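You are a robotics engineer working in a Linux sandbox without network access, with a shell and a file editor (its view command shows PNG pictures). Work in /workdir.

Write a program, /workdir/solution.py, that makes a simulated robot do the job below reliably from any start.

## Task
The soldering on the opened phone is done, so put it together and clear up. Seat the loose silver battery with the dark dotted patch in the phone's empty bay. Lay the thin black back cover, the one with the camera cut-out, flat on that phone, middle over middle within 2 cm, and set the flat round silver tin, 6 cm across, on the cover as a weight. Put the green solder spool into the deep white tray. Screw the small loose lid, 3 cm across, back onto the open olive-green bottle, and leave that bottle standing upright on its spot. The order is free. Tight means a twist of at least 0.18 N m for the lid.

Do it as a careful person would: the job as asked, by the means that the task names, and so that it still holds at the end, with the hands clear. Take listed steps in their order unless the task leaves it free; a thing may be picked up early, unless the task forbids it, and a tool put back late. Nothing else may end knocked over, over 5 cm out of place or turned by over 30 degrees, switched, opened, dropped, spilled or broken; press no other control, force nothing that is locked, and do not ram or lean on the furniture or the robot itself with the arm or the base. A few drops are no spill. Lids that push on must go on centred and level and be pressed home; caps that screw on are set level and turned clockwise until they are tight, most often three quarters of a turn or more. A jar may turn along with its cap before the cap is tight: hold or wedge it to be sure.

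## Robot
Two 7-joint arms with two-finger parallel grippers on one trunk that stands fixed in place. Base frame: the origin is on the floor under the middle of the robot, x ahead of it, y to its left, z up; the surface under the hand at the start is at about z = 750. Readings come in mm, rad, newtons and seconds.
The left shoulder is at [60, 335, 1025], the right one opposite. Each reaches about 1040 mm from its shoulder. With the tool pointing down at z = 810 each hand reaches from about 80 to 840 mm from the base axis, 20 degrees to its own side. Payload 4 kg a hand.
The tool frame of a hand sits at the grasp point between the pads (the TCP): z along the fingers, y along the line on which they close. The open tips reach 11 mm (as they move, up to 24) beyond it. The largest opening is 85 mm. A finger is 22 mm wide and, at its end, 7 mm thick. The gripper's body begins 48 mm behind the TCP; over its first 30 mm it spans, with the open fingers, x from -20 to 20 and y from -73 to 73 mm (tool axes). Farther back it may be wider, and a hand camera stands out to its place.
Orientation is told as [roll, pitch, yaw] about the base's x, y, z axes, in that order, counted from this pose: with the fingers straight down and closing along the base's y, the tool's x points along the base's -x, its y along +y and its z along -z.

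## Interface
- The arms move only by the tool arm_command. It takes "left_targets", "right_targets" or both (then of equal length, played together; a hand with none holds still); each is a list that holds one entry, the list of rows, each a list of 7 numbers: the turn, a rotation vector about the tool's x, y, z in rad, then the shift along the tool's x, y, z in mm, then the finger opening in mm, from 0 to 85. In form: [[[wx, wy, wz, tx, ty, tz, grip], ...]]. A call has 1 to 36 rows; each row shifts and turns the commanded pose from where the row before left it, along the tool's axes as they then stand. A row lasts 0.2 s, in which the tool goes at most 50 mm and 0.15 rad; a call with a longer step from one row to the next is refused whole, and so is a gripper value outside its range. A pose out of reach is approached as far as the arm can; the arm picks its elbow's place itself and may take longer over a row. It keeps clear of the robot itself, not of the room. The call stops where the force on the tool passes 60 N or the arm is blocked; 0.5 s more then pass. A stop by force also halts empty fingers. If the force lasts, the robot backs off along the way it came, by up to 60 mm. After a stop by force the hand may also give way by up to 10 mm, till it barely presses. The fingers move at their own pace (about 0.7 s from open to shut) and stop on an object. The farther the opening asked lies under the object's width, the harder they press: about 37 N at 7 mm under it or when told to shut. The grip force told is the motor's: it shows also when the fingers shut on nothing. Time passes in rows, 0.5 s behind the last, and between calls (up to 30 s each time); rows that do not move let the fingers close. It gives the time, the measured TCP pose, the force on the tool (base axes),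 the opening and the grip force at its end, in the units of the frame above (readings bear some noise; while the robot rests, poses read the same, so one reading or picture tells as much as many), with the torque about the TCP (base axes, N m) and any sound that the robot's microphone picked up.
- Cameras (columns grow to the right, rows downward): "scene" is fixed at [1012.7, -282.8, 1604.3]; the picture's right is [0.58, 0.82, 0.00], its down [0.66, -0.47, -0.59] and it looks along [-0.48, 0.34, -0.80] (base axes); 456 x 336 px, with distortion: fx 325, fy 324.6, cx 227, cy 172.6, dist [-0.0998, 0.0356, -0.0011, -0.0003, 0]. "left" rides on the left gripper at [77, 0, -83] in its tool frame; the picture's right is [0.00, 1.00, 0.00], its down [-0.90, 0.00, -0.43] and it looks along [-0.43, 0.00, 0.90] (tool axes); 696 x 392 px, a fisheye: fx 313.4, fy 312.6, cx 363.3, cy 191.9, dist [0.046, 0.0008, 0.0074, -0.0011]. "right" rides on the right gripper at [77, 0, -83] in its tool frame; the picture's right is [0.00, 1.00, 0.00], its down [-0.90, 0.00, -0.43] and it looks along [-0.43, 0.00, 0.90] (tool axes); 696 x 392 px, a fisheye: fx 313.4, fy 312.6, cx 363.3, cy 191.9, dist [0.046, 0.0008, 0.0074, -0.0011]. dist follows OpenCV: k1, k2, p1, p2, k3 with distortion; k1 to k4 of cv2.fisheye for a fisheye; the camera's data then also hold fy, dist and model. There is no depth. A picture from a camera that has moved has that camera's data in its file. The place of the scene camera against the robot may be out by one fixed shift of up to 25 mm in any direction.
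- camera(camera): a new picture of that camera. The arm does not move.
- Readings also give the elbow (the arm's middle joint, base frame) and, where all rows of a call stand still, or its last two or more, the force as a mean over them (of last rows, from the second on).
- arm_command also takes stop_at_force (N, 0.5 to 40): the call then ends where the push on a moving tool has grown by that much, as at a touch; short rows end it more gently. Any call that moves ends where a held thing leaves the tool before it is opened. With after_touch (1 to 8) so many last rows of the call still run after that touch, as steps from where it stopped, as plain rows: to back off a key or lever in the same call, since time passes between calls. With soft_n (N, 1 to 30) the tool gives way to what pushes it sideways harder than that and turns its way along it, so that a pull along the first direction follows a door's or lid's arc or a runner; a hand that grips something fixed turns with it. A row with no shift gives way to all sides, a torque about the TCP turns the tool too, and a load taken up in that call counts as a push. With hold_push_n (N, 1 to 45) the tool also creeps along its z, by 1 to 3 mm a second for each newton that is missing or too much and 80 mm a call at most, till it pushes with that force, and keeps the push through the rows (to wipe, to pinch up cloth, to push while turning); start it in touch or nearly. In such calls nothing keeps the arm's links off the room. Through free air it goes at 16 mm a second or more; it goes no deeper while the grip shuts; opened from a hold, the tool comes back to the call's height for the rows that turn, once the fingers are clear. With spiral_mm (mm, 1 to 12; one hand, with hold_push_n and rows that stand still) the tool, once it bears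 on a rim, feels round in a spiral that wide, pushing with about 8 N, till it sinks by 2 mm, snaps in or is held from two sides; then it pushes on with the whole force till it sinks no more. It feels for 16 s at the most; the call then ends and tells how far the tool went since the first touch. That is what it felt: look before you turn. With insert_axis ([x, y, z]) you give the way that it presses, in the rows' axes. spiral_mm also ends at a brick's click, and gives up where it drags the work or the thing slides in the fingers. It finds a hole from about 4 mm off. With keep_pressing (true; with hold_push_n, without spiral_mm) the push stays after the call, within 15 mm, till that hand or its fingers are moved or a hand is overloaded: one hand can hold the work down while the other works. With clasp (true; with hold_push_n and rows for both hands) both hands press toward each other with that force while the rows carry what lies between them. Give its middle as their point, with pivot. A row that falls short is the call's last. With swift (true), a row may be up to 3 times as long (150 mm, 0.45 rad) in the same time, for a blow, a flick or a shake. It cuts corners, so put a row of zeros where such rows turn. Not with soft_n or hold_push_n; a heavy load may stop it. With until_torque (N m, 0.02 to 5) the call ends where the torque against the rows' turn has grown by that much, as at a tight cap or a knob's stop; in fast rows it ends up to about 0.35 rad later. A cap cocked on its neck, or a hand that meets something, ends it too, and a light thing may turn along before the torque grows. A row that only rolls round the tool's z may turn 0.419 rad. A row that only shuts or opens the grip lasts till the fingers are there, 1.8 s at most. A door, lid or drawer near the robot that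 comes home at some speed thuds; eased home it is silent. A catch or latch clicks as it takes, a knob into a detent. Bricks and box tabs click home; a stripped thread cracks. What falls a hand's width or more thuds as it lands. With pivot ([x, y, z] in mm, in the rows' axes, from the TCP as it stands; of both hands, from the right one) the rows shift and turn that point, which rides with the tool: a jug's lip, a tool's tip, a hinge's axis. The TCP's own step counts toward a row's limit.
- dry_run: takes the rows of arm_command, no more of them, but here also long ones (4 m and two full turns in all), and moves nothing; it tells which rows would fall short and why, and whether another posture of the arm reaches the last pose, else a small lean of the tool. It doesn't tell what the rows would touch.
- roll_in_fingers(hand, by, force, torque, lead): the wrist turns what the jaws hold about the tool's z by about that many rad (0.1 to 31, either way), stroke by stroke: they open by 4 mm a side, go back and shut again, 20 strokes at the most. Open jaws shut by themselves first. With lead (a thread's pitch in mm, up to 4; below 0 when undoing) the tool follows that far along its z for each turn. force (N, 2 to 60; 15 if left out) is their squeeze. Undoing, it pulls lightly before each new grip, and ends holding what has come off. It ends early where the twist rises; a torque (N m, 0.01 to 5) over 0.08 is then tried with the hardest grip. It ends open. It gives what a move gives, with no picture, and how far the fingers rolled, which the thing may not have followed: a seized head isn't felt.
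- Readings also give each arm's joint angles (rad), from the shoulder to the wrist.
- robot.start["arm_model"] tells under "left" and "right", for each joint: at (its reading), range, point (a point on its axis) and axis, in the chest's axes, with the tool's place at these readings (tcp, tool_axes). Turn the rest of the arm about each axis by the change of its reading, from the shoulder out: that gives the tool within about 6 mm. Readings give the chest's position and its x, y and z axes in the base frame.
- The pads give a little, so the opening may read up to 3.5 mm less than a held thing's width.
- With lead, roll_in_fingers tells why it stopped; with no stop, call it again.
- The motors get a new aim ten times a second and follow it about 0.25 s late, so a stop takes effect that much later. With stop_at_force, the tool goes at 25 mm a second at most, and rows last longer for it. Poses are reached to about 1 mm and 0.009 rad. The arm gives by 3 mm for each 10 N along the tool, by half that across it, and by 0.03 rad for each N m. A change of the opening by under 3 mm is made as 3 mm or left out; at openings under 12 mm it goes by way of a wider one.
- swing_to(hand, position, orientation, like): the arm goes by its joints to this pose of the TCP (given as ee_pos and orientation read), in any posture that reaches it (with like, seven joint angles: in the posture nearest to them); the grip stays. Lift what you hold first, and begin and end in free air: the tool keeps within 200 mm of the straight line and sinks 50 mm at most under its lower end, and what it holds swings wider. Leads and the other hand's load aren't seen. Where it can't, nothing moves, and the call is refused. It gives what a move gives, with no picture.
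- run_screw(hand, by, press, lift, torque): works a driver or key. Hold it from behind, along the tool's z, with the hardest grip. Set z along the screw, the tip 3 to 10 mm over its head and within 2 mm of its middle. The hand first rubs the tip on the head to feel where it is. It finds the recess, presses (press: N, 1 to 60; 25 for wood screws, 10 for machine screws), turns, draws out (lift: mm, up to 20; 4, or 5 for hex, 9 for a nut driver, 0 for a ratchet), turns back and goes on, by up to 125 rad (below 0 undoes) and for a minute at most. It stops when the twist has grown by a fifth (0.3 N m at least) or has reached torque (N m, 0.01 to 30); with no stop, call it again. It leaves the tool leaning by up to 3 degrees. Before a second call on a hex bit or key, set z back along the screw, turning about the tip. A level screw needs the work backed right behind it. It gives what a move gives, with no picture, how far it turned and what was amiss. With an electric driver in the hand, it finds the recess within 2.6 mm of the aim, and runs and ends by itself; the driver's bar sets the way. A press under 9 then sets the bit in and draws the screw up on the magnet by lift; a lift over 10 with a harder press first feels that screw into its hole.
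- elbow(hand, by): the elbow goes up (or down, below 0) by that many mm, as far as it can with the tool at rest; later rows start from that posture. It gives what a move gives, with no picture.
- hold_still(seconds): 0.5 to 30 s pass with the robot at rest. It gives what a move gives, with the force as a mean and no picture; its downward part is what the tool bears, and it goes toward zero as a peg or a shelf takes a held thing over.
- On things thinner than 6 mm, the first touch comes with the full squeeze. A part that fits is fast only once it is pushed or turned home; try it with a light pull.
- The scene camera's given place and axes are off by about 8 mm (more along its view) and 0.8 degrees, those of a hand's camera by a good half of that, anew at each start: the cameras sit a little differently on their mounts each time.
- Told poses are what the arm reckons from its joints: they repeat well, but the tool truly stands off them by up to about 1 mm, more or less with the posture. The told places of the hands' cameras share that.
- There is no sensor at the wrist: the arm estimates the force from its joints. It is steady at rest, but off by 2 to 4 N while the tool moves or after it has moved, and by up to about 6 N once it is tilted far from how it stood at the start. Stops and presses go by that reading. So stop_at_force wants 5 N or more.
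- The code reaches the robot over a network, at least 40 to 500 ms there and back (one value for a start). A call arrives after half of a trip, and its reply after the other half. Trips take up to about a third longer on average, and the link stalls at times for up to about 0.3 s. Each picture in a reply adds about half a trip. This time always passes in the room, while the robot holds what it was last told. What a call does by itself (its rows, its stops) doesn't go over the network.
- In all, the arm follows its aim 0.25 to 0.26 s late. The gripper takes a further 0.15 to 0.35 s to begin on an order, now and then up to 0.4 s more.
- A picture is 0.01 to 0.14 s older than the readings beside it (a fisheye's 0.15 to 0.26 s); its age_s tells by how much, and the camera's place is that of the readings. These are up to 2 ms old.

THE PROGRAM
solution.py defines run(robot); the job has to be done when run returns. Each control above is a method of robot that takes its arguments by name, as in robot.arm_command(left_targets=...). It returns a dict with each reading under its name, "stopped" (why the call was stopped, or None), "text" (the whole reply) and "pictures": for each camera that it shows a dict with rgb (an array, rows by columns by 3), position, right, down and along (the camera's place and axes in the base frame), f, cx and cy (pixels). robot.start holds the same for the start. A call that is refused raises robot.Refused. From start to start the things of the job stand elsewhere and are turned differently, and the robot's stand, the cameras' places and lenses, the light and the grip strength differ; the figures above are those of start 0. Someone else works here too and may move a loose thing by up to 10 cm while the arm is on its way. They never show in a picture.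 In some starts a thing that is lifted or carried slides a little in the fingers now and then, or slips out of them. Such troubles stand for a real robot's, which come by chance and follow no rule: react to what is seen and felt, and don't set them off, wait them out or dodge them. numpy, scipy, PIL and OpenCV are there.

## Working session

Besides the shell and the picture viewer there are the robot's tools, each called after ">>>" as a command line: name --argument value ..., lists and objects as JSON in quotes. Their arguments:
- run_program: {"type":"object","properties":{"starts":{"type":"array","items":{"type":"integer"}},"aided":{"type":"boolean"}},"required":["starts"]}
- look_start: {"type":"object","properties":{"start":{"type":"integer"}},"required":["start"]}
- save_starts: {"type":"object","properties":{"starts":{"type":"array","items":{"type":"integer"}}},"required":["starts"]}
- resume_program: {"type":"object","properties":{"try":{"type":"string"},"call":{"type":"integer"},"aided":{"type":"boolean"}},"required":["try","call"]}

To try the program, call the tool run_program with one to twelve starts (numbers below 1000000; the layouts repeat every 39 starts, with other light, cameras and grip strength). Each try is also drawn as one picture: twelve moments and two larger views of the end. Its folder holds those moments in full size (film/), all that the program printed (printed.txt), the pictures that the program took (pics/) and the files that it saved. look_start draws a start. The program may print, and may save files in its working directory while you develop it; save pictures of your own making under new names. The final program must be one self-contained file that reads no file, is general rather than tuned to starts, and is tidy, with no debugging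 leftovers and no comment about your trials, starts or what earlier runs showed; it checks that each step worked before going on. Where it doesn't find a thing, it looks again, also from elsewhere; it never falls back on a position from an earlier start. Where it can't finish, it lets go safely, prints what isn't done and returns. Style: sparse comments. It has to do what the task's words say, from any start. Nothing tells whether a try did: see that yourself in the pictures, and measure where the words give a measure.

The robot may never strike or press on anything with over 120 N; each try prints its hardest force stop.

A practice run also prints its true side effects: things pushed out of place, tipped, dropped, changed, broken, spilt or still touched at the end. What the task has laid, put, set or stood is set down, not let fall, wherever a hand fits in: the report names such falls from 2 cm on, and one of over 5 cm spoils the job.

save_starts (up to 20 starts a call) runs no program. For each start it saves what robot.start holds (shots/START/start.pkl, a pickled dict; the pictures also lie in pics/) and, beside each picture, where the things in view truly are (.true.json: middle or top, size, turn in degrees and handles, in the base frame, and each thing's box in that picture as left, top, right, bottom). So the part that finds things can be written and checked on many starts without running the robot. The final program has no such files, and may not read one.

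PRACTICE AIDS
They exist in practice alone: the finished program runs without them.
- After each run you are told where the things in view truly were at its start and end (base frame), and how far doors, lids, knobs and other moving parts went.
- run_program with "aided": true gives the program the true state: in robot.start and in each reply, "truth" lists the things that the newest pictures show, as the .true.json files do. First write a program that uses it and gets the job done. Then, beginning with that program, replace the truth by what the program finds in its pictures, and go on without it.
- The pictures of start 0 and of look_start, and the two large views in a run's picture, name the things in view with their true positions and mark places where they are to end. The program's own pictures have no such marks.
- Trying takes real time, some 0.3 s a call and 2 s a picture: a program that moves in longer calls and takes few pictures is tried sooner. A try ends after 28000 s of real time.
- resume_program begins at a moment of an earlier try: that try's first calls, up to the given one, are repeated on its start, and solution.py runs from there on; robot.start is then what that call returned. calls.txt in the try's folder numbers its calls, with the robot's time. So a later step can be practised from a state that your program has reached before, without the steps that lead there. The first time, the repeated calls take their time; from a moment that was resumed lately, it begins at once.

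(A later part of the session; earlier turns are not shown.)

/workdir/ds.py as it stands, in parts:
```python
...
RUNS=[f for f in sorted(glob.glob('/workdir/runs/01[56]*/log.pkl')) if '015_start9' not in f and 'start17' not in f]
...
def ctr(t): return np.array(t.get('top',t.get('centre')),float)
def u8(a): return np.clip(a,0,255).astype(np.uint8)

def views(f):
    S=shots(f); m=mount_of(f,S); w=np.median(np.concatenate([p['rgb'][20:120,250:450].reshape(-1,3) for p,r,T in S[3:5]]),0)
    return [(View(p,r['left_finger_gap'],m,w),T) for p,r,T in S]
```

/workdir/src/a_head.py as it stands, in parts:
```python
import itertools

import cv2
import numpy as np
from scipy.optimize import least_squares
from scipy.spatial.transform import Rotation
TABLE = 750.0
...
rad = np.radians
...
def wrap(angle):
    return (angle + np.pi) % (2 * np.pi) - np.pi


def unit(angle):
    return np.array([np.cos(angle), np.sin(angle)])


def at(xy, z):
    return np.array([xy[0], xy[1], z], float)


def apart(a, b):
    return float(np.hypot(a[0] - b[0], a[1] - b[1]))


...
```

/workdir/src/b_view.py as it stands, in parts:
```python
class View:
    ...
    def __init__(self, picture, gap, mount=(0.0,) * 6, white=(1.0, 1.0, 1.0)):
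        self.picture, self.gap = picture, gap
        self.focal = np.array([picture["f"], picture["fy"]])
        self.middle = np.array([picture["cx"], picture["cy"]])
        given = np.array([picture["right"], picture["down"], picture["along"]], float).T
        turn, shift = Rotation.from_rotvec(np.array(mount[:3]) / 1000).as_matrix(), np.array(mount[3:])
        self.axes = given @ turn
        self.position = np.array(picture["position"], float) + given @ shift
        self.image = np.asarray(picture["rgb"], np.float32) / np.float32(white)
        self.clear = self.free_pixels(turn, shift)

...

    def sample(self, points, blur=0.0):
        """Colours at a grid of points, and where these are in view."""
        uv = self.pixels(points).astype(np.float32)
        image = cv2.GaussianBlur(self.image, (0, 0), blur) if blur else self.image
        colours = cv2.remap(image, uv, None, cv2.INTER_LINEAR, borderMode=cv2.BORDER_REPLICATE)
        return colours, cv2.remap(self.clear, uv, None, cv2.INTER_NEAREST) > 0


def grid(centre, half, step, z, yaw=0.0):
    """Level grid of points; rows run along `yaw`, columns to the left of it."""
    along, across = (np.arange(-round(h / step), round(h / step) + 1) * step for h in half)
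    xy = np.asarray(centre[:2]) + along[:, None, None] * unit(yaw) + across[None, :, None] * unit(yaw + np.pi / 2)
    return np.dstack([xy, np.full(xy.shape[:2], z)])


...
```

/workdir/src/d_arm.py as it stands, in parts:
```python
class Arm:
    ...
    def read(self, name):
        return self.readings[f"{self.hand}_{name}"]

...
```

View /workdir/v/a.png

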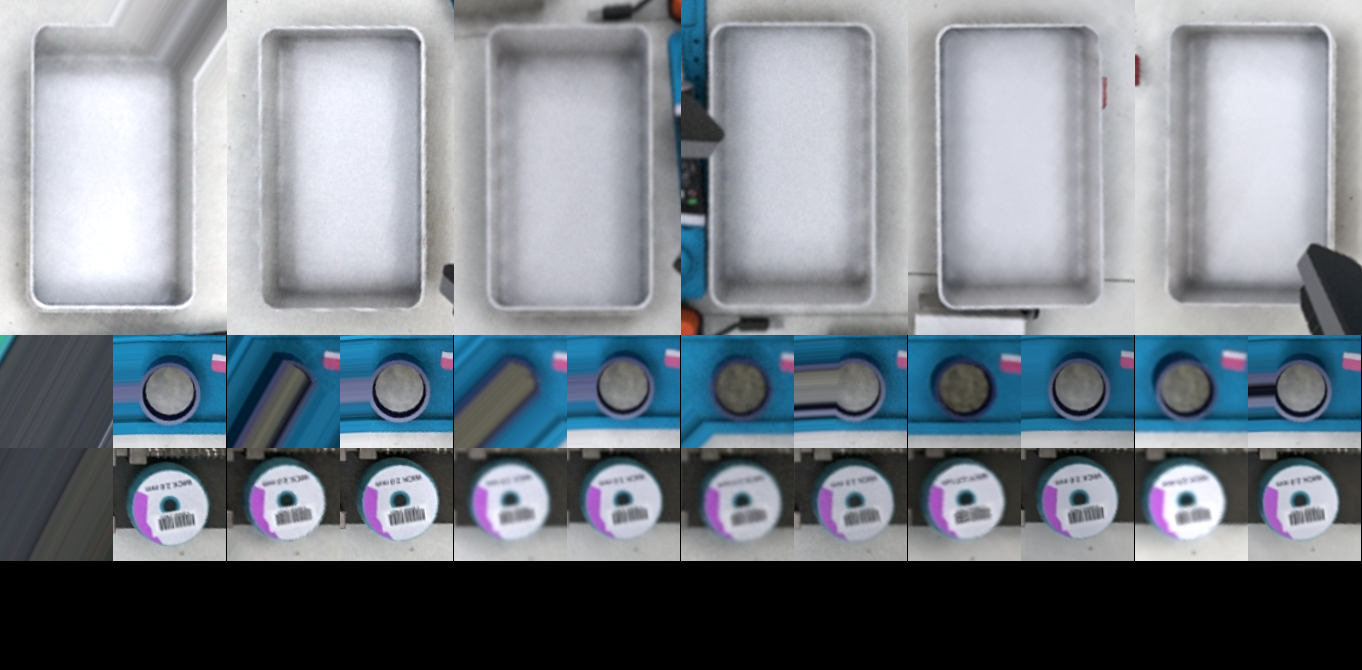

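```bash
cd /workdir; cat > src/c_find.py <<'E'


def line(start, end):
    """Edge elements: u, v and the direction of the normal."""
    count = max(2, round(apart(start, end) / 2.5))
    normal = np.arctan2(end[1] - start[1], end[0] - start[0]) + np.pi / 2
    return np.column_stack([np.linspace(start, end, count), np.full(count, normal)])


def box(back, front, right, left, corner=2.0):
    return np.vstack([line((back + corner, v), (front - corner, v)) for v in (right, left)]
                     + [line((u, right + corner), (u, left - corner)) for u in (back, front)])


def ring(radius, u=0.0, v=0.0, count=40):
    angles = np.linspace(0, 2 * np.pi, count, endpoint=False)
    return np.column_stack([u + radius * np.cos(angles), v + radius * np.sin(angles), angles])


def patch(back, front, right, left):
    return np.array(list(itertools.product(np.linspace(back, front, 9), np.linspace(right, left, 9))))


def band(inner, outer):
    return np.vstack([ring(radius, count=20)[:, :2] for radius in np.linspace(inner, outer, 4)])


def light(colours):
    return np.median(colours.mean(axis=1))


def tint(colours):
    return np.median(np.ptp(colours, axis=1) / (colours.max(axis=1) + 0.05))


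def mottle(colours):
    return np.subtract(*np.percentile(colours.mean(axis=1), [90, 10])) / (light(colours) + 0.1)


def ramp(value, bad, good):
    return float(np.clip((value - bad) / (good - bad), 0, 1))


def like_battery(look):
    body, dots = look(patch(6, 38, -25, 25)), look(patch(-34, -6, -22, 21))
    return [ramp(light(body), 0.25, 0.42), ramp(tint(body), 0.3, 0.18), ramp(light(dots) / light(body), 0.97, 0.8)]


def like_phone(look):
    bay, board = look(patch(8, 55, -25, 25)), look(patch(-72, -32, -30, 30))
    return [ramp(tint(bay), 0.35, 0.2), ramp(tint(board), 0.45, 0.3), ramp(mottle(board), 0.12, 0.3)]


def like_cover(look):
    body = look(patch(-25, 55, -30, 30))
    label = look(patch(64, 70, -22, 20))
    return [ramp(light(body), 0.62, 0.45), ramp(tint(body), 0.35, 0.22), ramp(light(label) / light(body), 0.95, 1.12)]


def like_lid(look):
    top, rim, around = look(band(2, 10)), look(band(11.5, 13.5)), look(band(20, 24))
    change = np.median(np.linalg.norm(around - np.median(top, axis=0), axis=1))
    return [ramp(tint(top), 0.3, 0.18), ramp(tint(rim), 0.3, 0.2), ramp(mottle(top), 0.5, 0.3),
            ramp(light(rim) / light(top), 0.68, 0.85), ramp(light(top), 0.2, 0.3), ramp(change, 0.05, 0.15)]


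def like_tin(look):
    top = look(band(3, 22))
    return [ramp(light(top), 0.35, 0.55), ramp(tint(top), 0.2, 0.12), ramp(mottle(top), 0.35, 0.2)]


def like_spool(look):
    hub, top, rim = look(band(1, 5)), look(band(12, 21)), look(band(23, 25))
    green = np.percentile((rim[:, 1] - np.maximum(rim[:, 0], rim[:, 2])) / (rim[:, 1] + 0.1), 75)
    return [ramp(light(hub) / light(top), 0.85, 0.6), ramp(green, 0.0, 0.05), ramp(tint(top), 0.55, 0.4)]


def like_bottle(look):
    body = np.vstack([look(band(2, 9), drop) for drop in (22, 30, 38)])
    olive = (body[:, 1] > 1.3 * body[:, 2]) & (body[:, 1] > 0.95 * body[:, 0]) & (body[:, 1] < 1.4 * body[:, 0])
    return [ramp(olive.mean(), 0.1, 0.35), ramp(light(look(band(1, 8))), 0.35, 0.22)]


def like_tray(look):
    floor = look(patch(-80, 80, -38, 38))
    return [ramp(light(floor), 0.45, 0.65), ramp(tint(floor), 0.22, 0.13), ramp(mottle(floor), 0.6, 0.4)]


Shape = collections.namedtuple("Shape", "name top radius edges looks period")
Find = collections.namedtuple("Find", "xy yaw z score")
BATTERY = Shape("battery", TABLE + 6, 55, np.vstack([box(-44.5, 44.5, -32.5, 32.5), box(-38, -1.5, -26, 24.5)]),
                like_battery, 2 * np.pi)
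PHONE = Shape("phone", TABLE + 9, 88, np.vstack([box(-80.5, 80.5, -37, 37, 8), line((-26, -30), (-26, 30)),
                                                 line((64.5, -30), (64.5, 30))]), like_phone, 2 * np.pi)
COVER = Shape("cover", TABLE + 17, 88, np.vstack([box(-80.5, 80.5, -37, 37, 8), ring(14.5, -55, -19),
                                                  box(62, 72, -27, 23)]), like_cover, 2 * np.pi)
LID = Shape("lid", TABLE + 12, 16, ring(15.8), like_lid, 0)
TIN = Shape("tin", TABLE + 14, 30, np.vstack([ring(27), ring(30)]), like_tin, 0)
SPOOL = Shape("spool", TABLE + 28, 25, np.vstack([ring(7.5), ring(25)]), like_spool, 0)
BOTTLE = Shape("bottle", TABLE + 83, 26, ring(13), like_bottle, 0)
TRAY = Shape("tray", TABLE + 32, 120, box(-104, 104, -59, 59, 10), like_tray, np.pi)


def spread(local, xy, yaw):
    return np.asarray(xy[:2]) + local[:, :1] * unit(yaw) + local[:, 1:2] * unit(yaw + np.pi / 2)


def raised(xy, z):
    return np.concatenate([xy, np.full(xy.shape[:-1] + (1,), z)], -1)


def merit(view, points):
    """Pixels a square millimetre: the weight of a view at these points."""
    away = view.position - points
    return view.focal[0] ** 2 * np.maximum(away[..., 2], 0) / np.linalg.norm(away, axis=-1) ** 3


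def edge_field(views, points, step):
    """Edge strength and doubled edge direction on a grid, merged over the views."""
    total, weights = np.zeros(points.shape[:2] + (2,), np.float32), np.full(points.shape[:2], 1e-3, np.float32)
    for view in views:
        colours, seen = view.sample(points, blur=0.7)
        tone = cv2.GaussianBlur(np.sqrt(colours + 0.02), (0, 0), 0.6)
        du, dv = (cv2.Sobel(tone, -1, *order, scale=1 / (8 * step)) for order in ((0, 1), (1, 0)))
        uu, vv, uv = (du * du).sum(2), (dv * dv).sum(2), (du * dv).sum(2)
        weight = cv2.erode(seen.astype(np.uint8), np.ones((3, 3))) * merit(view, points) ** 2
        total += np.dstack([uu - vv, 2 * uv]) * (weight / (uu + vv + 0.01 ** 2))[..., None]
        weights += weight
    return total / weights[..., None], weights


def candidates(shape, views, centre, half, z, count):
    """Poses at which the shape's edges lie best on those in the pictures."""
    step = 1.5 if shape.radius < 40 else 2.0
    reach = int(np.linalg.norm(shape.edges[:, :2], axis=1).max() / step) + 2
    points = grid(centre, np.add(half, reach * step), step, z)
    field = cv2.GaussianBlur(edge_field(views, points, step)[0], (0, 0), 0.7)
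    best = turns = 0
    for yaw in np.arange(0, shape.period or 0.01, 2.2 * step / shape.radius):
        rows, columns = (np.round(spread(shape.edges, (0, 0), yaw) / step).astype(int) + reach).T
        mask = np.zeros((2 * reach + 1, 2 * reach + 1, 2), np.float32)
        np.add.at(mask, (rows, columns), unit(2 * (shape.edges[:, 2] + yaw)).T)
        match = cv2.matchTemplate(field, mask, cv2.TM_CCORR)
        best, turns = np.maximum(match, best), np.where(match > best, yaw, turns)
    peaks = np.argwhere(best >= cv2.dilate(best, np.ones((9, 9))))
    peaks = sorted(map(tuple, peaks), key=lambda peak: -best[peak])[:count]
    return [(points[row + reach, column + reach, :2], float(turns[row, column])) for row, column in peaks]


def fit(shape, views, xy, yaw, z, window=4.0):
    """Shift and turn the shape a little, onto the strongest edges next to it."""
    offsets = np.arange(-window - 3, window + 3.01, 0.25)
    turn = 1 / shape.radius if shape.period else 0
    for span in (window, 1.0):
        places, normals = spread(shape.edges, xy, yaw), unit(shape.edges[:, 2] + yaw).T
        points = raised(places[:, None] + offsets[:, None] * normals[:, None], z)
        votes = np.zeros(points.shape[:2])
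        for view in views:
            colours, seen = view.sample(points, blur=0.7)
            tone = gaussian_filter1d(np.sqrt(colours + 0.02), 2, axis=1, order=1)
            slope = np.linalg.norm(tone, axis=2) * 4
            weight = seen.all(axis=1) * merit(view, points[:, 0]) ** 2
            votes += weight[:, None] * (slope / (slope.max(axis=1, keepdims=True) + 0.01)) ** 2
        lever = places - xy
        effect = np.column_stack([normals, turn * (lever[:, 0] * normals[:, 1] - lever[:, 1] * normals[:, 0])])
        steps = np.linspace(-span, span, 11)
        moves = np.array(sorted(itertools.product(steps, steps, steps if turn else [0]), key=np.linalg.norm))
        index = np.clip((moves @ effect.T - offsets[0]) / 0.25, 0, len(offsets) - 1.001)
        low, each = index.astype(int), np.arange(len(places))
        move = moves[(votes[each, low] * (low + 1 - index) + votes[each, low + 1] * (index - low)).sum(1).argmax()]
        xy, yaw = xy + move[:2], yaw + move[2] * turn
    return xy, wrap(yaw)


def rating(shape, views, xy, yaw, z):
    """From 0 to 1: how well edges and colours bear the shape out at this pose."""
    half = np.abs(shape.edges[:, :2]).max(axis=0) + 5
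    field, weights = edge_field(views, grid(xy, half, 1.0, z, yaw), 1.0)
    support = []
    for offset in (-1, 0, 1):
        cells = tuple(np.round(shape.edges[:, :2] + offset * unit(shape.edges[:, 2]).T + np.round(half)).astype(int).T)
        support.append((field[cells] * unit(2 * shape.edges[:, 2]).T).sum(1))
    shown = weights[cells] > 0.01
    if shown.mean() < 0.3:
        return 0.0
    verdicts = []
    for view in views:
        def look(local, drop=0.0):
            colours, seen = view.sample(raised(spread(local, xy, yaw), z - drop)[None])
            if seen.mean() < 0.3:
                raise LookupError
            return colours[seen]
        with contextlib.suppress(LookupError):
            verdicts.append((min(shape.looks(look)), merit(view, at(xy, z)) ** 2 + 1e-6))
    looks = np.average([v for v, _ in verdicts], weights=[w for _, w in verdicts]) if verdicts else 0.0
    return float(np.max(support, axis=0)[shown].mean() * ramp(shown.mean(), 0.0, 0.6) * looks)


def locate(shape, views, centre=(690, 60), half=(420, 400), z=None, count=12):
    """The poses that the pictures allow for the shape within a rectangle, best first."""
    z, finds = z or shape.top, []
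    for xy, yaw in candidates(shape, views, centre, half, z, count):
        useful = sorted(views, key=lambda view: -merit(view, at(xy, z)) * view.shows(at(xy, z), shape.radius))[:3]
        xy, yaw = fit(shape, useful, xy, yaw, z)
        finds.append(Find(xy, yaw, z, rating(shape, useful, xy, yaw, z)))
    return sorted(finds, key=lambda find: -find.score)
E
python - <<'E'
s=open('/workdir/src/a_head.py').read()
s=s.replace("import itertools\n","import collections\nimport contextlib\nimport itertools\n").replace("from scipy.optimize","from scipy.ndimage import gaussian_filter1d\nfrom scipy.optimize")
open('/workdir/src/a_head.py','w').write(s)
s=open('/workdir/src/b_view.py').read()
s=s.replace('''        image = cv2.GaussianBlur(self.image, (0, 0), blur) if blur else self.image
        colours = cv2.remap(image, uv,''','''        colours = cv2.remap(self.soft if blur else self.image, uv,''')
s=s.replace("        self.clear = self.free","        self.soft = cv2.GaussianBlur(self.image, (0, 0), 0.7)\n        self.clear = self.free")
s=s.replace("def sample(self, points, blur=0.0)","def sample(self, points, blur=False)")
s=s.replace('''cv2.INTER_NEAREST) > 0
''','''cv2.INTER_NEAREST) > 0

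    def shows(self, centre, radius):
        """The share of a level square that is in view."""
        return self.sample(grid(centre, (radius, radius), radius / 4, centre[2]))[1].mean()
''')
open('/workdir/src/b_view.py','w').write(s)
s=open('/workdir/src/c_find.py').read().replace("blur=0.7","blur=True")
open('/workdir/src/c_find.py','w').write(s)
E
cat > t4.py <<'E'
from ds import *
N={'phone battery':(BATTERY,6),'opened phone':(PHONE,9),'back cover':(COVER,10),'lid':(LID,8),'alcohol pad tin':(TIN,12),'solder spool':(SPOOL,7),'flux bottle':(BOTTLE,13),'white tray':(TRAY,11)}
if __name__=='__main__':
  VS=[views(f) for f in RUNS]
  for n,(S,i) in N.items():
    if len(sys.argv)>1 and S.name not in sys.argv: continue
    print('==',n); t0=time.time()
    for f,V in zip(RUNS,VS):
        out=f[18:26]
        for vs,T in (([v for v,T in V[:6]],V[5][1]),([V[i][0]],V[i][1])):
            c=ctr(T[n]); F=locate(S,vs) if len(vs)>1 else locate(S,vs,c,(130,130))
            good=[x for x in F if apart(x.xy,c)<8 and (not S.period or abs((x.yaw-rad(T[n]['yaw'])+S.period/2)%S.period-S.period/2)<.2)]; bad=[x for x in F if apart(x.xy,c)>=8]
            if good:
                g=good[0]; out+=' | %.2f d(%5.1f %5.1f %5.1f)'%(g.score,*(g.xy-c[:2]),np.degrees((g.yaw-rad(T[n]['yaw'])+S.period/2)%S.period-S.period/2) if S.period else 0)
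            else: out+=' | MISS                     '
            if bad: out+=' next %.2f %s'%(bad[0].score,bad[0].xy.astype(int))
        print(out)
    print('%.1f s each'%((time.time()-t0)/len(RUNS)))
E
python t4.py
```

```text
== phone battery
start27/ | 0.99 d(  1.2  -0.2  -0.4) next 0.51 [ 672 -249] | 0.99 d(  1.2  -0.2  -0.1) next 0.17 [586  47]
start6/l | 0.98 d( -0.4   1.2   0.6) next 0.74 [ 996 -194] | 0.99 d( -0.6   1.4   0.6) next 0.54 [637 259]
start29/ | 0.97 d( -1.6  -0.6   0.0) next 0.68 [ 944 -292] | 0.97 d( -1.6  -0.2   0.2) next 0.43 [548 137]
start40/ | 0.98 d( -1.2   1.4  -0.1) next 0.69 [ 944 -244] | 0.98 d( -1.2   1.8  -0.1) next 0.24 [648 212]
start41/ | 0.98 d( -1.2   0.6   0.1) next 0.72 [ 945 -196] | 0.99 d( -0.8   1.0  -0.2) next 0.57 [585 251]
start43/ | 0.97 d(  0.0  -2.4   0.0) next 0.72 [ 994 -196] | 0.97 d(  0.2  -2.4   0.0) next 0.43 [600 235]
start58/ | 0.97 d(  0.8   0.0   0.0) next 0.73 [ 996 -243] | 0.97 d(  1.2   0.4   0.0) next 0.39 [601 190]
start62/ | 0.91 d( -0.2   0.4   0.6) next 0.70 [ 946 -193] | 0.96 d(  0.0   0.8   0.6) next 0.41 [609 151]
start72/ | 0.96 d( -0.8   0.4  -0.2) next 0.66 [ 994 -291] | 0.97 d( -1.0   0.8   0.0) next 0.45 [599 138]
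start77/ | 0.98 d(  0.4   0.4  -0.2) next 0.56 [414  13] | 0.99 d(  0.4   0.6  -0.2) next 0.52 [535 255]
start9/l | 0.97 d( -0.2   0.8   0.0) next 0.69 [ 994 -293] | 0.97 d(  0.0   0.8   0.0) next 0.47 [600 138]
1.7 s each
== opened phone
start27/ | 0.96 d(  1.6   0.2   0.3) next 0.57 [ 673 -211] | 0.97 d(  0.0  -0.8   0.3) next 0.69 [475 -71]
start6/l | 0.91 d(  1.4   1.0   0.4) next 0.77 [548 105] | 0.98 d( -1.2   0.8  -0.2) next 0.69 [391  45]
start29/ | 0.94 d(  0.0   0.6   0.3) next 0.44 [497   2] | 0.97 d( -2.8  -0.2   0.3) next 0.67 [ 273 -116]
start40/ | 0.94 d(  0.4   1.0   0.2) next 0.56 [497  54] | 0.97 d( -2.4   1.2   0.3) next 0.70 [273 -73]
start41/ | 0.95 d(  0.4   0.2   0.3) next 0.56 [497 104] | 0.97 d( -2.0   0.4   0.3) next 0.74 [274  10]
start43/ | 0.94 d(  1.4  -2.4   0.2) next 0.71 [549 101] | 0.97 d( -1.2  -1.6   0.2) next 0.68 [422  27]
start58/ | 0.93 d(  1.8   0.2   0.2) next 0.70 [550  53] | 0.97 d( -0.2   0.6   0.2) next 0.68 [425 -20]
start62/ | 0.93 d(  1.6   0.2   0.3) next 0.65 [ 277 -101] | 0.97 d( -1.4   1.0   0.3) next 0.74 [274   9]
start72/ | 0.93 d(  0.2   1.8   0.3) next 0.60 [ 618 -208] | 0.97 d( -2.2   1.0   0.3) next 0.68 [421 -70]
start77/ | 0.93 d(  1.4   0.2   0.3) next 0.60 [ 620 -160] | 0.96 d( -1.2   2.4   0.2) next 0.54 [422 -20]
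start9/l | 0.94 d(  0.6   1.8   0.3) next 0.65 [548   7] | 0.98 d( -1.0   3.6   0.2) next 0.64 [422 -69]
2.4 s each
== back cover
start27/ | 0.91 d(  0.0   0.0   0.8) next 0.20 [669  24] | 0.87 d(  1.4  -0.2   0.0) next 0.53 [615   7]
start6/l | 0.88 d( -1.4   2.6   0.1) next 0.57 [ 621 -111] | 0.88 d( -0.2   2.0   0.0) next 0.57 [619 137]
start29/ | 0.87 d( -1.2   0.8  -0.4) next 0.00 [376 -87] | 0.86 d( -1.0   0.8   0.0) next 0.47 [520  42]
start40/ | 0.87 d( -1.0   1.6  -0.2) next 0.26 [378  42] | 0.88 d( -1.2   1.8  -0.8) next 0.49 [516   9]
start41/ | 0.91 d( -1.0   1.8  -0.1) next 0.15 [379  97] | 0.91 d( -2.2   1.4   0.1) next 0.59 [569 137]
start43/ | 0.88 d( -0.6  -0.4  -0.2) next 0.53 [ 621 -114] | 0.86 d(  0.8  -1.0   0.0) next 0.49 [514 107]
start58/ | 0.89 d(  0.2   1.8  -0.2) next 0.51 [ 621 -160] | 0.87 d(  1.4   1.2  -0.1) next 0.48 [570  56]
start62/ | 0.89 d(  0.4   1.0  -0.4) next 0.61 [ 574 -111] | 0.86 d(  0.2   1.8   0.0) next 0.53 [570 137]
start72/ | 0.85 d( -1.2   2.0  -0.5) next 0.51 [ 653 -212] | 0.86 d( -0.4   1.8   0.0) next 0.53 [512  10]
start77/ | 0.87 d( -0.4   0.4   0.0) next 0.49 [ 621 -160] | 0.86 d(  0.6   1.2   0.0) next 0.52 [620  86]
start9/l | 0.91 d( -0.8   2.2   0.0) next 0.63 [ 626 -207] | 0.91 d( -0.2   2.0  -0.5) next 0.47 [572  44]
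2.6 s each
== lid
start27/ | 0.97 d(  0.9   0.3   0.0) next 0.66 [ 660 -162] | 0.97 d(  0.8   0.4   0.0) next 0.54 [496 -21]
start6/l | 0.98 d( -0.6   0.9   0.0) next 0.72 [608 -63] | 0.98 d( -0.3   1.7   0.0) next 0.46 [343  25]
start29/ | 0.99 d( -2.0  -0.3   0.0) next 0.42 [ 639 -343] | 0.98 d( -1.4   0.0   0.0) next 0.41 [260 181]
start40/ | 0.97 d( -1.4   2.0   0.0) next 0.64 [ 518 -100] | 0.97 d( -1.1   2.1   0.0) next 0.45 [260 226]
start41/ | 0.98 d( -1.7   0.8   0.0) next 0.55 [554 -63] | 0.97 d( -0.9   1.0   0.0) next 0.43 [264 268]
start43/ | 0.98 d(  0.1  -2.1   0.0) next 0.60 [609 -65] | 0.97 d(  0.4  -1.5   0.0) next 0.35 [445  77]
start58/ | 0.96 d(  0.7   0.7   0.0) next 0.62 [ 610 -113] | 0.97 d(  0.8   0.8   0.0) next 0.47 [445  28]
start62/ | 0.30 d( -0.3   1.1   0.0) next 0.58 [479 -70] | 0.97 d( -0.1   1.0   0.0) next 0.39 [330 209]
start72/ | 0.97 d( -1.0   1.0   0.0) next 0.67 [ 609 -157] | 0.97 d( -0.9   1.3   0.0) next 0.57 [444 -22]
start77/ | 0.97 d(  0.1   0.7   0.0) next 0.57 [ 552 -335] | 0.98 d(  0.2   0.6   0.0) next 0.61 [444  30]
start9/l | 0.98 d( -0.8   1.4   0.0) next 0.66 [ 608 -159] | 0.98 d( -0.5   2.1   0.0) next 0.37 [339  19]
0.4 s each
== alcohol pad tin
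start27/ | 0.83 d( -0.4  -1.1   0.0) next 0.01 [1034   49] | 0.97 d(  2.3   0.0   0.0) next 0.29 [1057  221]
start6/l | 0.85 d( -1.0   3.0   0.0) next 0.03 [ 510 -288] | 0.96 d(  0.6   1.1   0.0) next 0.28 [858 300]
start29/ | 0.87 d( -1.4  -0.9   0.0) next 0.06 [386 -31] | 0.96 d( -0.5  -0.8   0.0) next 0.36 [ 717 -162]
start40/ | 0.89 d( -1.6  -0.3   0.0) next 0.03 [387  18] | 0.96 d( -1.1   1.0   0.0) next 0.32 [721 291]
start41/ | 0.88 d( -0.3   1.6   0.0) next 0.55 [488 -82] | 0.97 d(  0.0   0.5   0.0) next 0.27 [639  23]
start43/ | 0.77 d( -2.4  -4.0   0.0) next 0.57 [539 -84] | 0.96 d(  1.9  -2.4   0.0) next 0.27 [1001  320]
start58/ | 0.87 d(  0.3  -1.4   0.0) next 0.00 [709 116] | 0.95 d(  2.1   0.1   0.0) next 0.23 [754  57]
start62/ | 0.88 d( -1.1  -0.3   0.0) next 0.56 [490 -81] | 0.96 d(  0.8   1.3   0.0) next 0.21 [928 244]
start72/ | 0.90 d( -0.1   0.6   0.0) next 0.00 [480 148] | 0.95 d(  0.2   0.7   0.0) next 0.35 [778  91]
start77/ | 0.97 d(  1.0  -0.1   0.0) next 0.00 [415 238] | 0.97 d(  1.7   1.3   0.0) next 0.30 [778 262]
start9/l | 0.88 d( -1.7   2.6   0.0) next 0.06 [438 -31] | 0.96 d(  0.2   0.7   0.0) next 0.19 [893 -36]
0.5 s each
== solder spool
start27/ | 0.98 d(  1.3   0.1   0.0) next 0.00 [ 686 -299] | 0.98 d(  1.5   0.0   0.0) next 0.00 [467  50]
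start6/l | 0.97 d( -0.4   1.0   0.0) next 0.00 [ 720 -335] | 0.98 d( -0.8   1.5   0.0) next 0.00 [427 157]
start29/ | 0.98 d( -1.4  -0.3   0.0) next 0.00 [ 588 -302] | 0.98 d( -1.5   0.0   0.0) next 0.00 [580  17]
start40/ | 0.98 d( -1.1   1.6   0.0) next 0.00 [594  50] | 0.98 d( -1.5   1.7   0.0) next 0.00 [368 103]
start41/ | 0.98 d( -1.1   0.6   0.0) next 0.08 [676 221] | 0.98 d( -1.1   0.8   0.0) next 0.00 [568 166]
start43/ | 0.95 d(  0.9  -2.2   0.0) next 0.09 [808 157] | 0.98 d(  0.8  -1.7   0.0) next 0.00 [399 162]
start58/ | 0.96 d(  1.1   0.4   0.0) next 0.08 [713 112] | 0.98 d(  1.3   0.4   0.0) next 0.00 [317 176]
start62/ | 0.94 d(  0.4   0.5   0.0) next 0.00 [ 673 -329] | 0.97 d(  0.6   0.6   0.0) next 0.30 [319 284]
start72/ | 0.99 d( -0.5   0.7   0.0) next 0.00 [ 634 -299] | 0.98 d( -0.6   1.1   0.0) next 0.00 [408  61]
start77/ | 0.99 d(  0.6   0.6   0.0) next 0.04 [724 174] | 0.98 d(  0.4   0.8   0.0) next 0.00 [406 115]
start9/l | 0.98 d( -0.1   0.9   0.0) next 0.00 [ 640 -300] | 0.98 d(  0.0   1.3   0.0) next 0.00 [406  63]
0.5 s each
== flux bottle
start27/ | 0.93 d(  0.3   0.2   0.0) next 0.00 [478  24] | 0.96 d(  3.1  -0.8   0.0) next 0.00 [ 748 -166]
start6/l | 0.92 d( -1.4   1.2   0.0) next 0.00 [ 878 -328] | 0.95 d(  1.2   0.9   0.0) next 0.02 [851 227]
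start29/ | 0.87 d(  0.7  -1.8   0.0) next 0.00 [398  20] | MISS                      next 0.92 [826  38]
start40/ | 0.88 d( -3.3   1.6   0.0) next 0.00 [398  58] | 0.95 d(  0.3   1.7   0.0) next 0.35 [817  53]
start41/ | 0.90 d( -3.2   1.1   0.0) next 0.00 [400  93] | 0.79 d(  1.3   0.6   0.0) next 0.00 [712 240]
start43/ | 0.84 d(  1.9  -4.1   0.0) next 0.00 [436  91] | 0.96 d(  2.5  -3.2   0.0) next 0.00 [809  77]
start58/ | 0.88 d(  0.9  -2.2   0.0) next 0.00 [650 -41] | 0.93 d(  3.1  -0.8   0.0) next 0.04 [686 120]
start62/ | 0.80 d(  2.9   1.1   0.0) next 0.00 [400  91] | 0.87 d(  2.0   2.1   0.0) next 0.00 [891 242]
start72/ | 0.89 d( -1.4  -1.3   0.0) next 0.00 [435  20] | 0.92 d(  1.7   0.7   0.0) next 0.18 [693  52]
start77/ | 0.92 d(  1.6   2.1   0.0) next 0.00 [1047  124] | 0.89 d(  2.5   1.8   0.0) next 0.12 [706 167]
start9/l | 0.86 d( -1.8   1.8   0.0) next 0.00 [438  19] | 0.89 d(  1.2   0.2   0.0) next 0.00 [1013   57]
0.4 s each
== white tray
start27/ | 0.87 d(  0.6   3.4  -0.2) next 0.62 [ 852 -177] | 0.85 d(  1.8  -0.6  -0.2) next 0.71 [ 809 -179]
start6/l | 0.94 d( -1.0   1.4   0.2) next 0.63 [767 -66] | 0.85 d( -0.2   0.4   0.0) next 0.48 [ 839 -182]
start29/ | 0.90 d( -1.4   3.4   0.2) next 0.71 [ 674 -230] | 0.81 d( -1.4  -3.8   0.1) next 0.63 [ 705 -246]
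start40/ | 0.91 d(  2.0   2.0  -0.0) next 0.00 [ 270 -181] | 0.75 d( -1.2   1.4  -0.0) next 0.85 [ 677 -193]
start41/ | 0.91 d( -1.4   1.0   0.5) next 0.64 [ 753 -167] | 0.81 d(  2.2  -3.0   0.7) next 0.58 [ 792 -169]
start43/ | 0.92 d( -0.4  -1.8  -0.4) next 0.72 [772 -40] | 0.74 d(  0.8  -2.2  -0.5) next 0.67 [796 -63]
start58/ | 0.92 d(  0.4   0.4  -0.2) next 0.60 [ 749 -146] | 0.83 d(  1.6  -0.2  -0.2) next 0.60 [ 752 -146]
start62/ | 0.93 d(  0.6   1.8   0.3) next 0.00 [ 272 -178] | 0.83 d(  0.6   1.2   0.6) next 0.61 [721 -94]
start72/ | 0.82 d( -1.4   1.8   0.1) next 0.70 [ 717 -190] | 0.79 d(  2.4   1.0   0.2) next 0.61 [ 745 -239]
start77/ | 0.88 d(  0.2   0.4  -0.1) next 0.74 [762 -59] | 0.83 d(  1.6   0.4  -0.4) next 0.68 [765 -59]
start9/l | 0.84 d( -4.2   4.6  -0.0) next 0.61 [ 748 -228] | 0.79 d(  0.0   1.0  -0.0) next 0.84 [ 729 -245]
2.0 s each
```

```bash
cd /workdir; cat > t5.py <<'E'
from ds import *
import matplotlib; matplotlib.use('Agg')
E
python t5.py 2>&1 | tail -1; cat > t5.py <<'E'
from ds import *
VS=[views(f) for f in RUNS]
acc={}
for f,V in zip(RUNS,VS):
    if 'start6/' in f: continue
    T=V[8][1]; off=locate(LID,[V[8][0]],ctr(T['lid']),(10,10))[0].xy-ctr(T['lid'])[:2]
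    for n,z,idx,half in (('opened phone',759,(9,1),(88,44)),('phone battery',756,(6,0),(52,44))):
        for i in idx:
            t=V[i][1][n]; c=ctr(t)[:2]+off; yaw=rad(t['yaw'])
            if n=='phone battery': F=locate(BATTERY,[V[i][0]],c,(10,10))[0]; c,yaw=F.xy,F.yaw
            col,seen=V[i][0].sample(grid(c,half,0.2,z,yaw)); acc.setdefault((n,i),[]).append(col)
ims=[u8(np.median(a,0)*230) for a in acc.values()]
top=np.hstack(ims[:2]); b=np.vstack([ims[2],np.zeros((top.shape[0]-ims[2].shape[0],)+ims[2].shape[1:],np.uint8)])
V=VS[7]; c=ctr(V[1][1]['lid'])
l=np.vstack([u8(V[i][0].sample(grid(c,(35,35),0.4,762))[0]*200) for i in (0,1,5)]); b[530:530+176]=0; b[530:530+176,:352]=np.hstack([l[:176],l[176:352]]); b[704:880,:176]=l[352:]
cv2.imwrite('v/a.png',np.hstack([top,b])[:,:,::-1])
np.set_printoptions(linewidth=250,precision=2,suppress=True)
m=np.median(acc[('opened phone',9)],0).mean(2)
pv=m[440:700].mean(0); pu=m[:,150:330].mean(1)
print('v-',[(round(-44+i*.2,1),round(float(pv[i]),2)) for i in range(25,70,2)])
print('v+',[(round(-44+i*.2,1),round(float(pv[i]),2)) for i in range(371,416,2)])
print('u-',[(round(-88+i*.2,1),round(float(pu[i]),2)) for i in range(290,340,2)])
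print('u+',[(round(-88+i*.2,1),round(float(pu[i]),2)) for i in range(735,785,2)])
E
python t5.py
```

```text
ModuleNotFoundError: No module named 'matplotlib'Traceback (most recent call last):
  File "/workdir/t5.py", line 15, in <module>
    l=np.vstack([u8(V[i][0].sample(grid(c,(35,35),0.4,762))[0]*200) for i in (0,1,5)]); b[530:530+176]=0; b[530:530+176,:352]=np.hstack([l[:176],l[176:352]]); b[704:880,:176]=l[352:]
                                                                                                          ~^^^^^^^^^^^^^^^^^^
ValueError: could not broadcast input array from shape (176,354,3) into shape (176,352,3)
```

View /workdir/v/a.png

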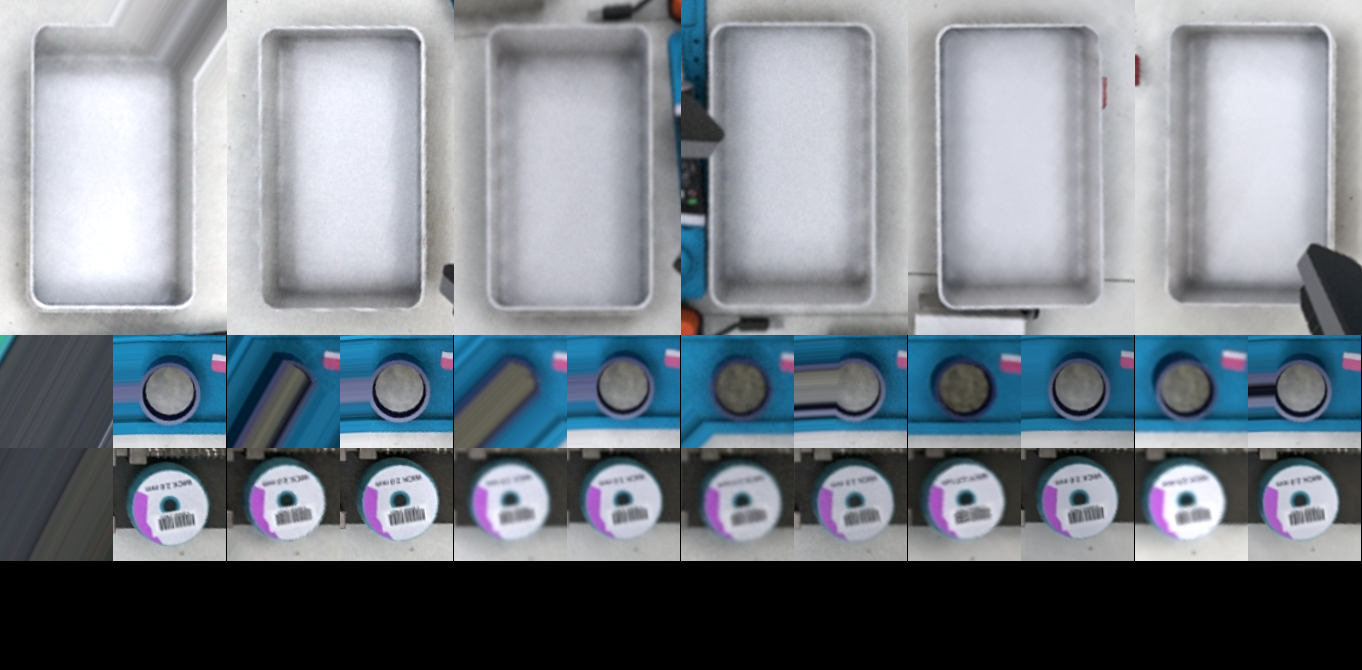

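```bash
cd /workdir; sed -i 's/grid(c,(35,35),0.4,762))\[0\]\*200)/grid(c,(35,35),0.4,762))[0][:176,:176]*200)/' t5.py; python t5.py
```

```text
v- [(-39.0, 0.55), (-38.6, 0.54), (-38.2, 0.54), (-37.8, 0.58), (-37.4, 0.65), (-37.0, 0.75), (-36.6, 0.78), (-36.2, 0.65), (-35.8, 0.46), (-35.4, 0.35), (-35.0, 0.34), (-34.6, 0.35), (-34.2, 0.35), (-33.8, 0.3), (-33.4, 0.24), (-33.0, 0.25), (-32.6, 0.36), (-32.2, 0.44), (-31.8, 0.5), (-31.4, 0.52), (-31.0, 0.53), (-30.6, 0.54), (-30.2, 0.54)]
v+ [(30.2, 0.39), (30.6, 0.38), (31.0, 0.38), (31.4, 0.37), (31.8, 0.34), (32.2, 0.3), (32.6, 0.25), (33.0, 0.21), (33.4, 0.22), (33.8, 0.25), (34.2, 0.28), (34.6, 0.28), (35.0, 0.29), (35.4, 0.3), (35.8, 0.41), (36.2, 0.54), (36.6, 0.64), (37.0, 0.63), (37.4, 0.59), (37.8, 0.54), (38.2, 0.53), (38.6, 0.54), (39.0, 0.56)]
u- [(-30.0, 0.47), (-29.6, 0.45), (-29.2, 0.42), (-28.8, 0.39), (-28.4, 0.36), (-28.0, 0.34), (-27.6, 0.33), (-27.2, 0.32), (-26.8, 0.31), (-26.4, 0.27), (-26.0, 0.22), (-25.6, 0.16), (-25.2, 0.11), (-24.8, 0.11), (-24.4, 0.11), (-24.0, 0.19), (-23.6, 0.27), (-23.2, 0.34), (-22.8, 0.38), (-22.4, 0.4), (-22.0, 0.42), (-21.6, 0.42), (-21.2, 0.43), (-20.8, 0.43), (-20.4, 0.43)]
u+ [(59.0, 0.57), (59.4, 0.57), (59.8, 0.56), (60.2, 0.56), (60.6, 0.55), (61.0, 0.55), (61.4, 0.55), (61.8, 0.54), (62.2, 0.54), (62.6, 0.54), (63.0, 0.52), (63.4, 0.49), (63.8, 0.45), (64.2, 0.43), (64.6, 0.43), (65.0, 0.47), (65.4, 0.56), (65.8, 0.62), (66.2, 0.66), (66.6, 0.68), (67.0, 0.68), (67.4, 0.69), (67.8, 0.69), (68.2, 0.73), (68.6, 0.78)]
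```

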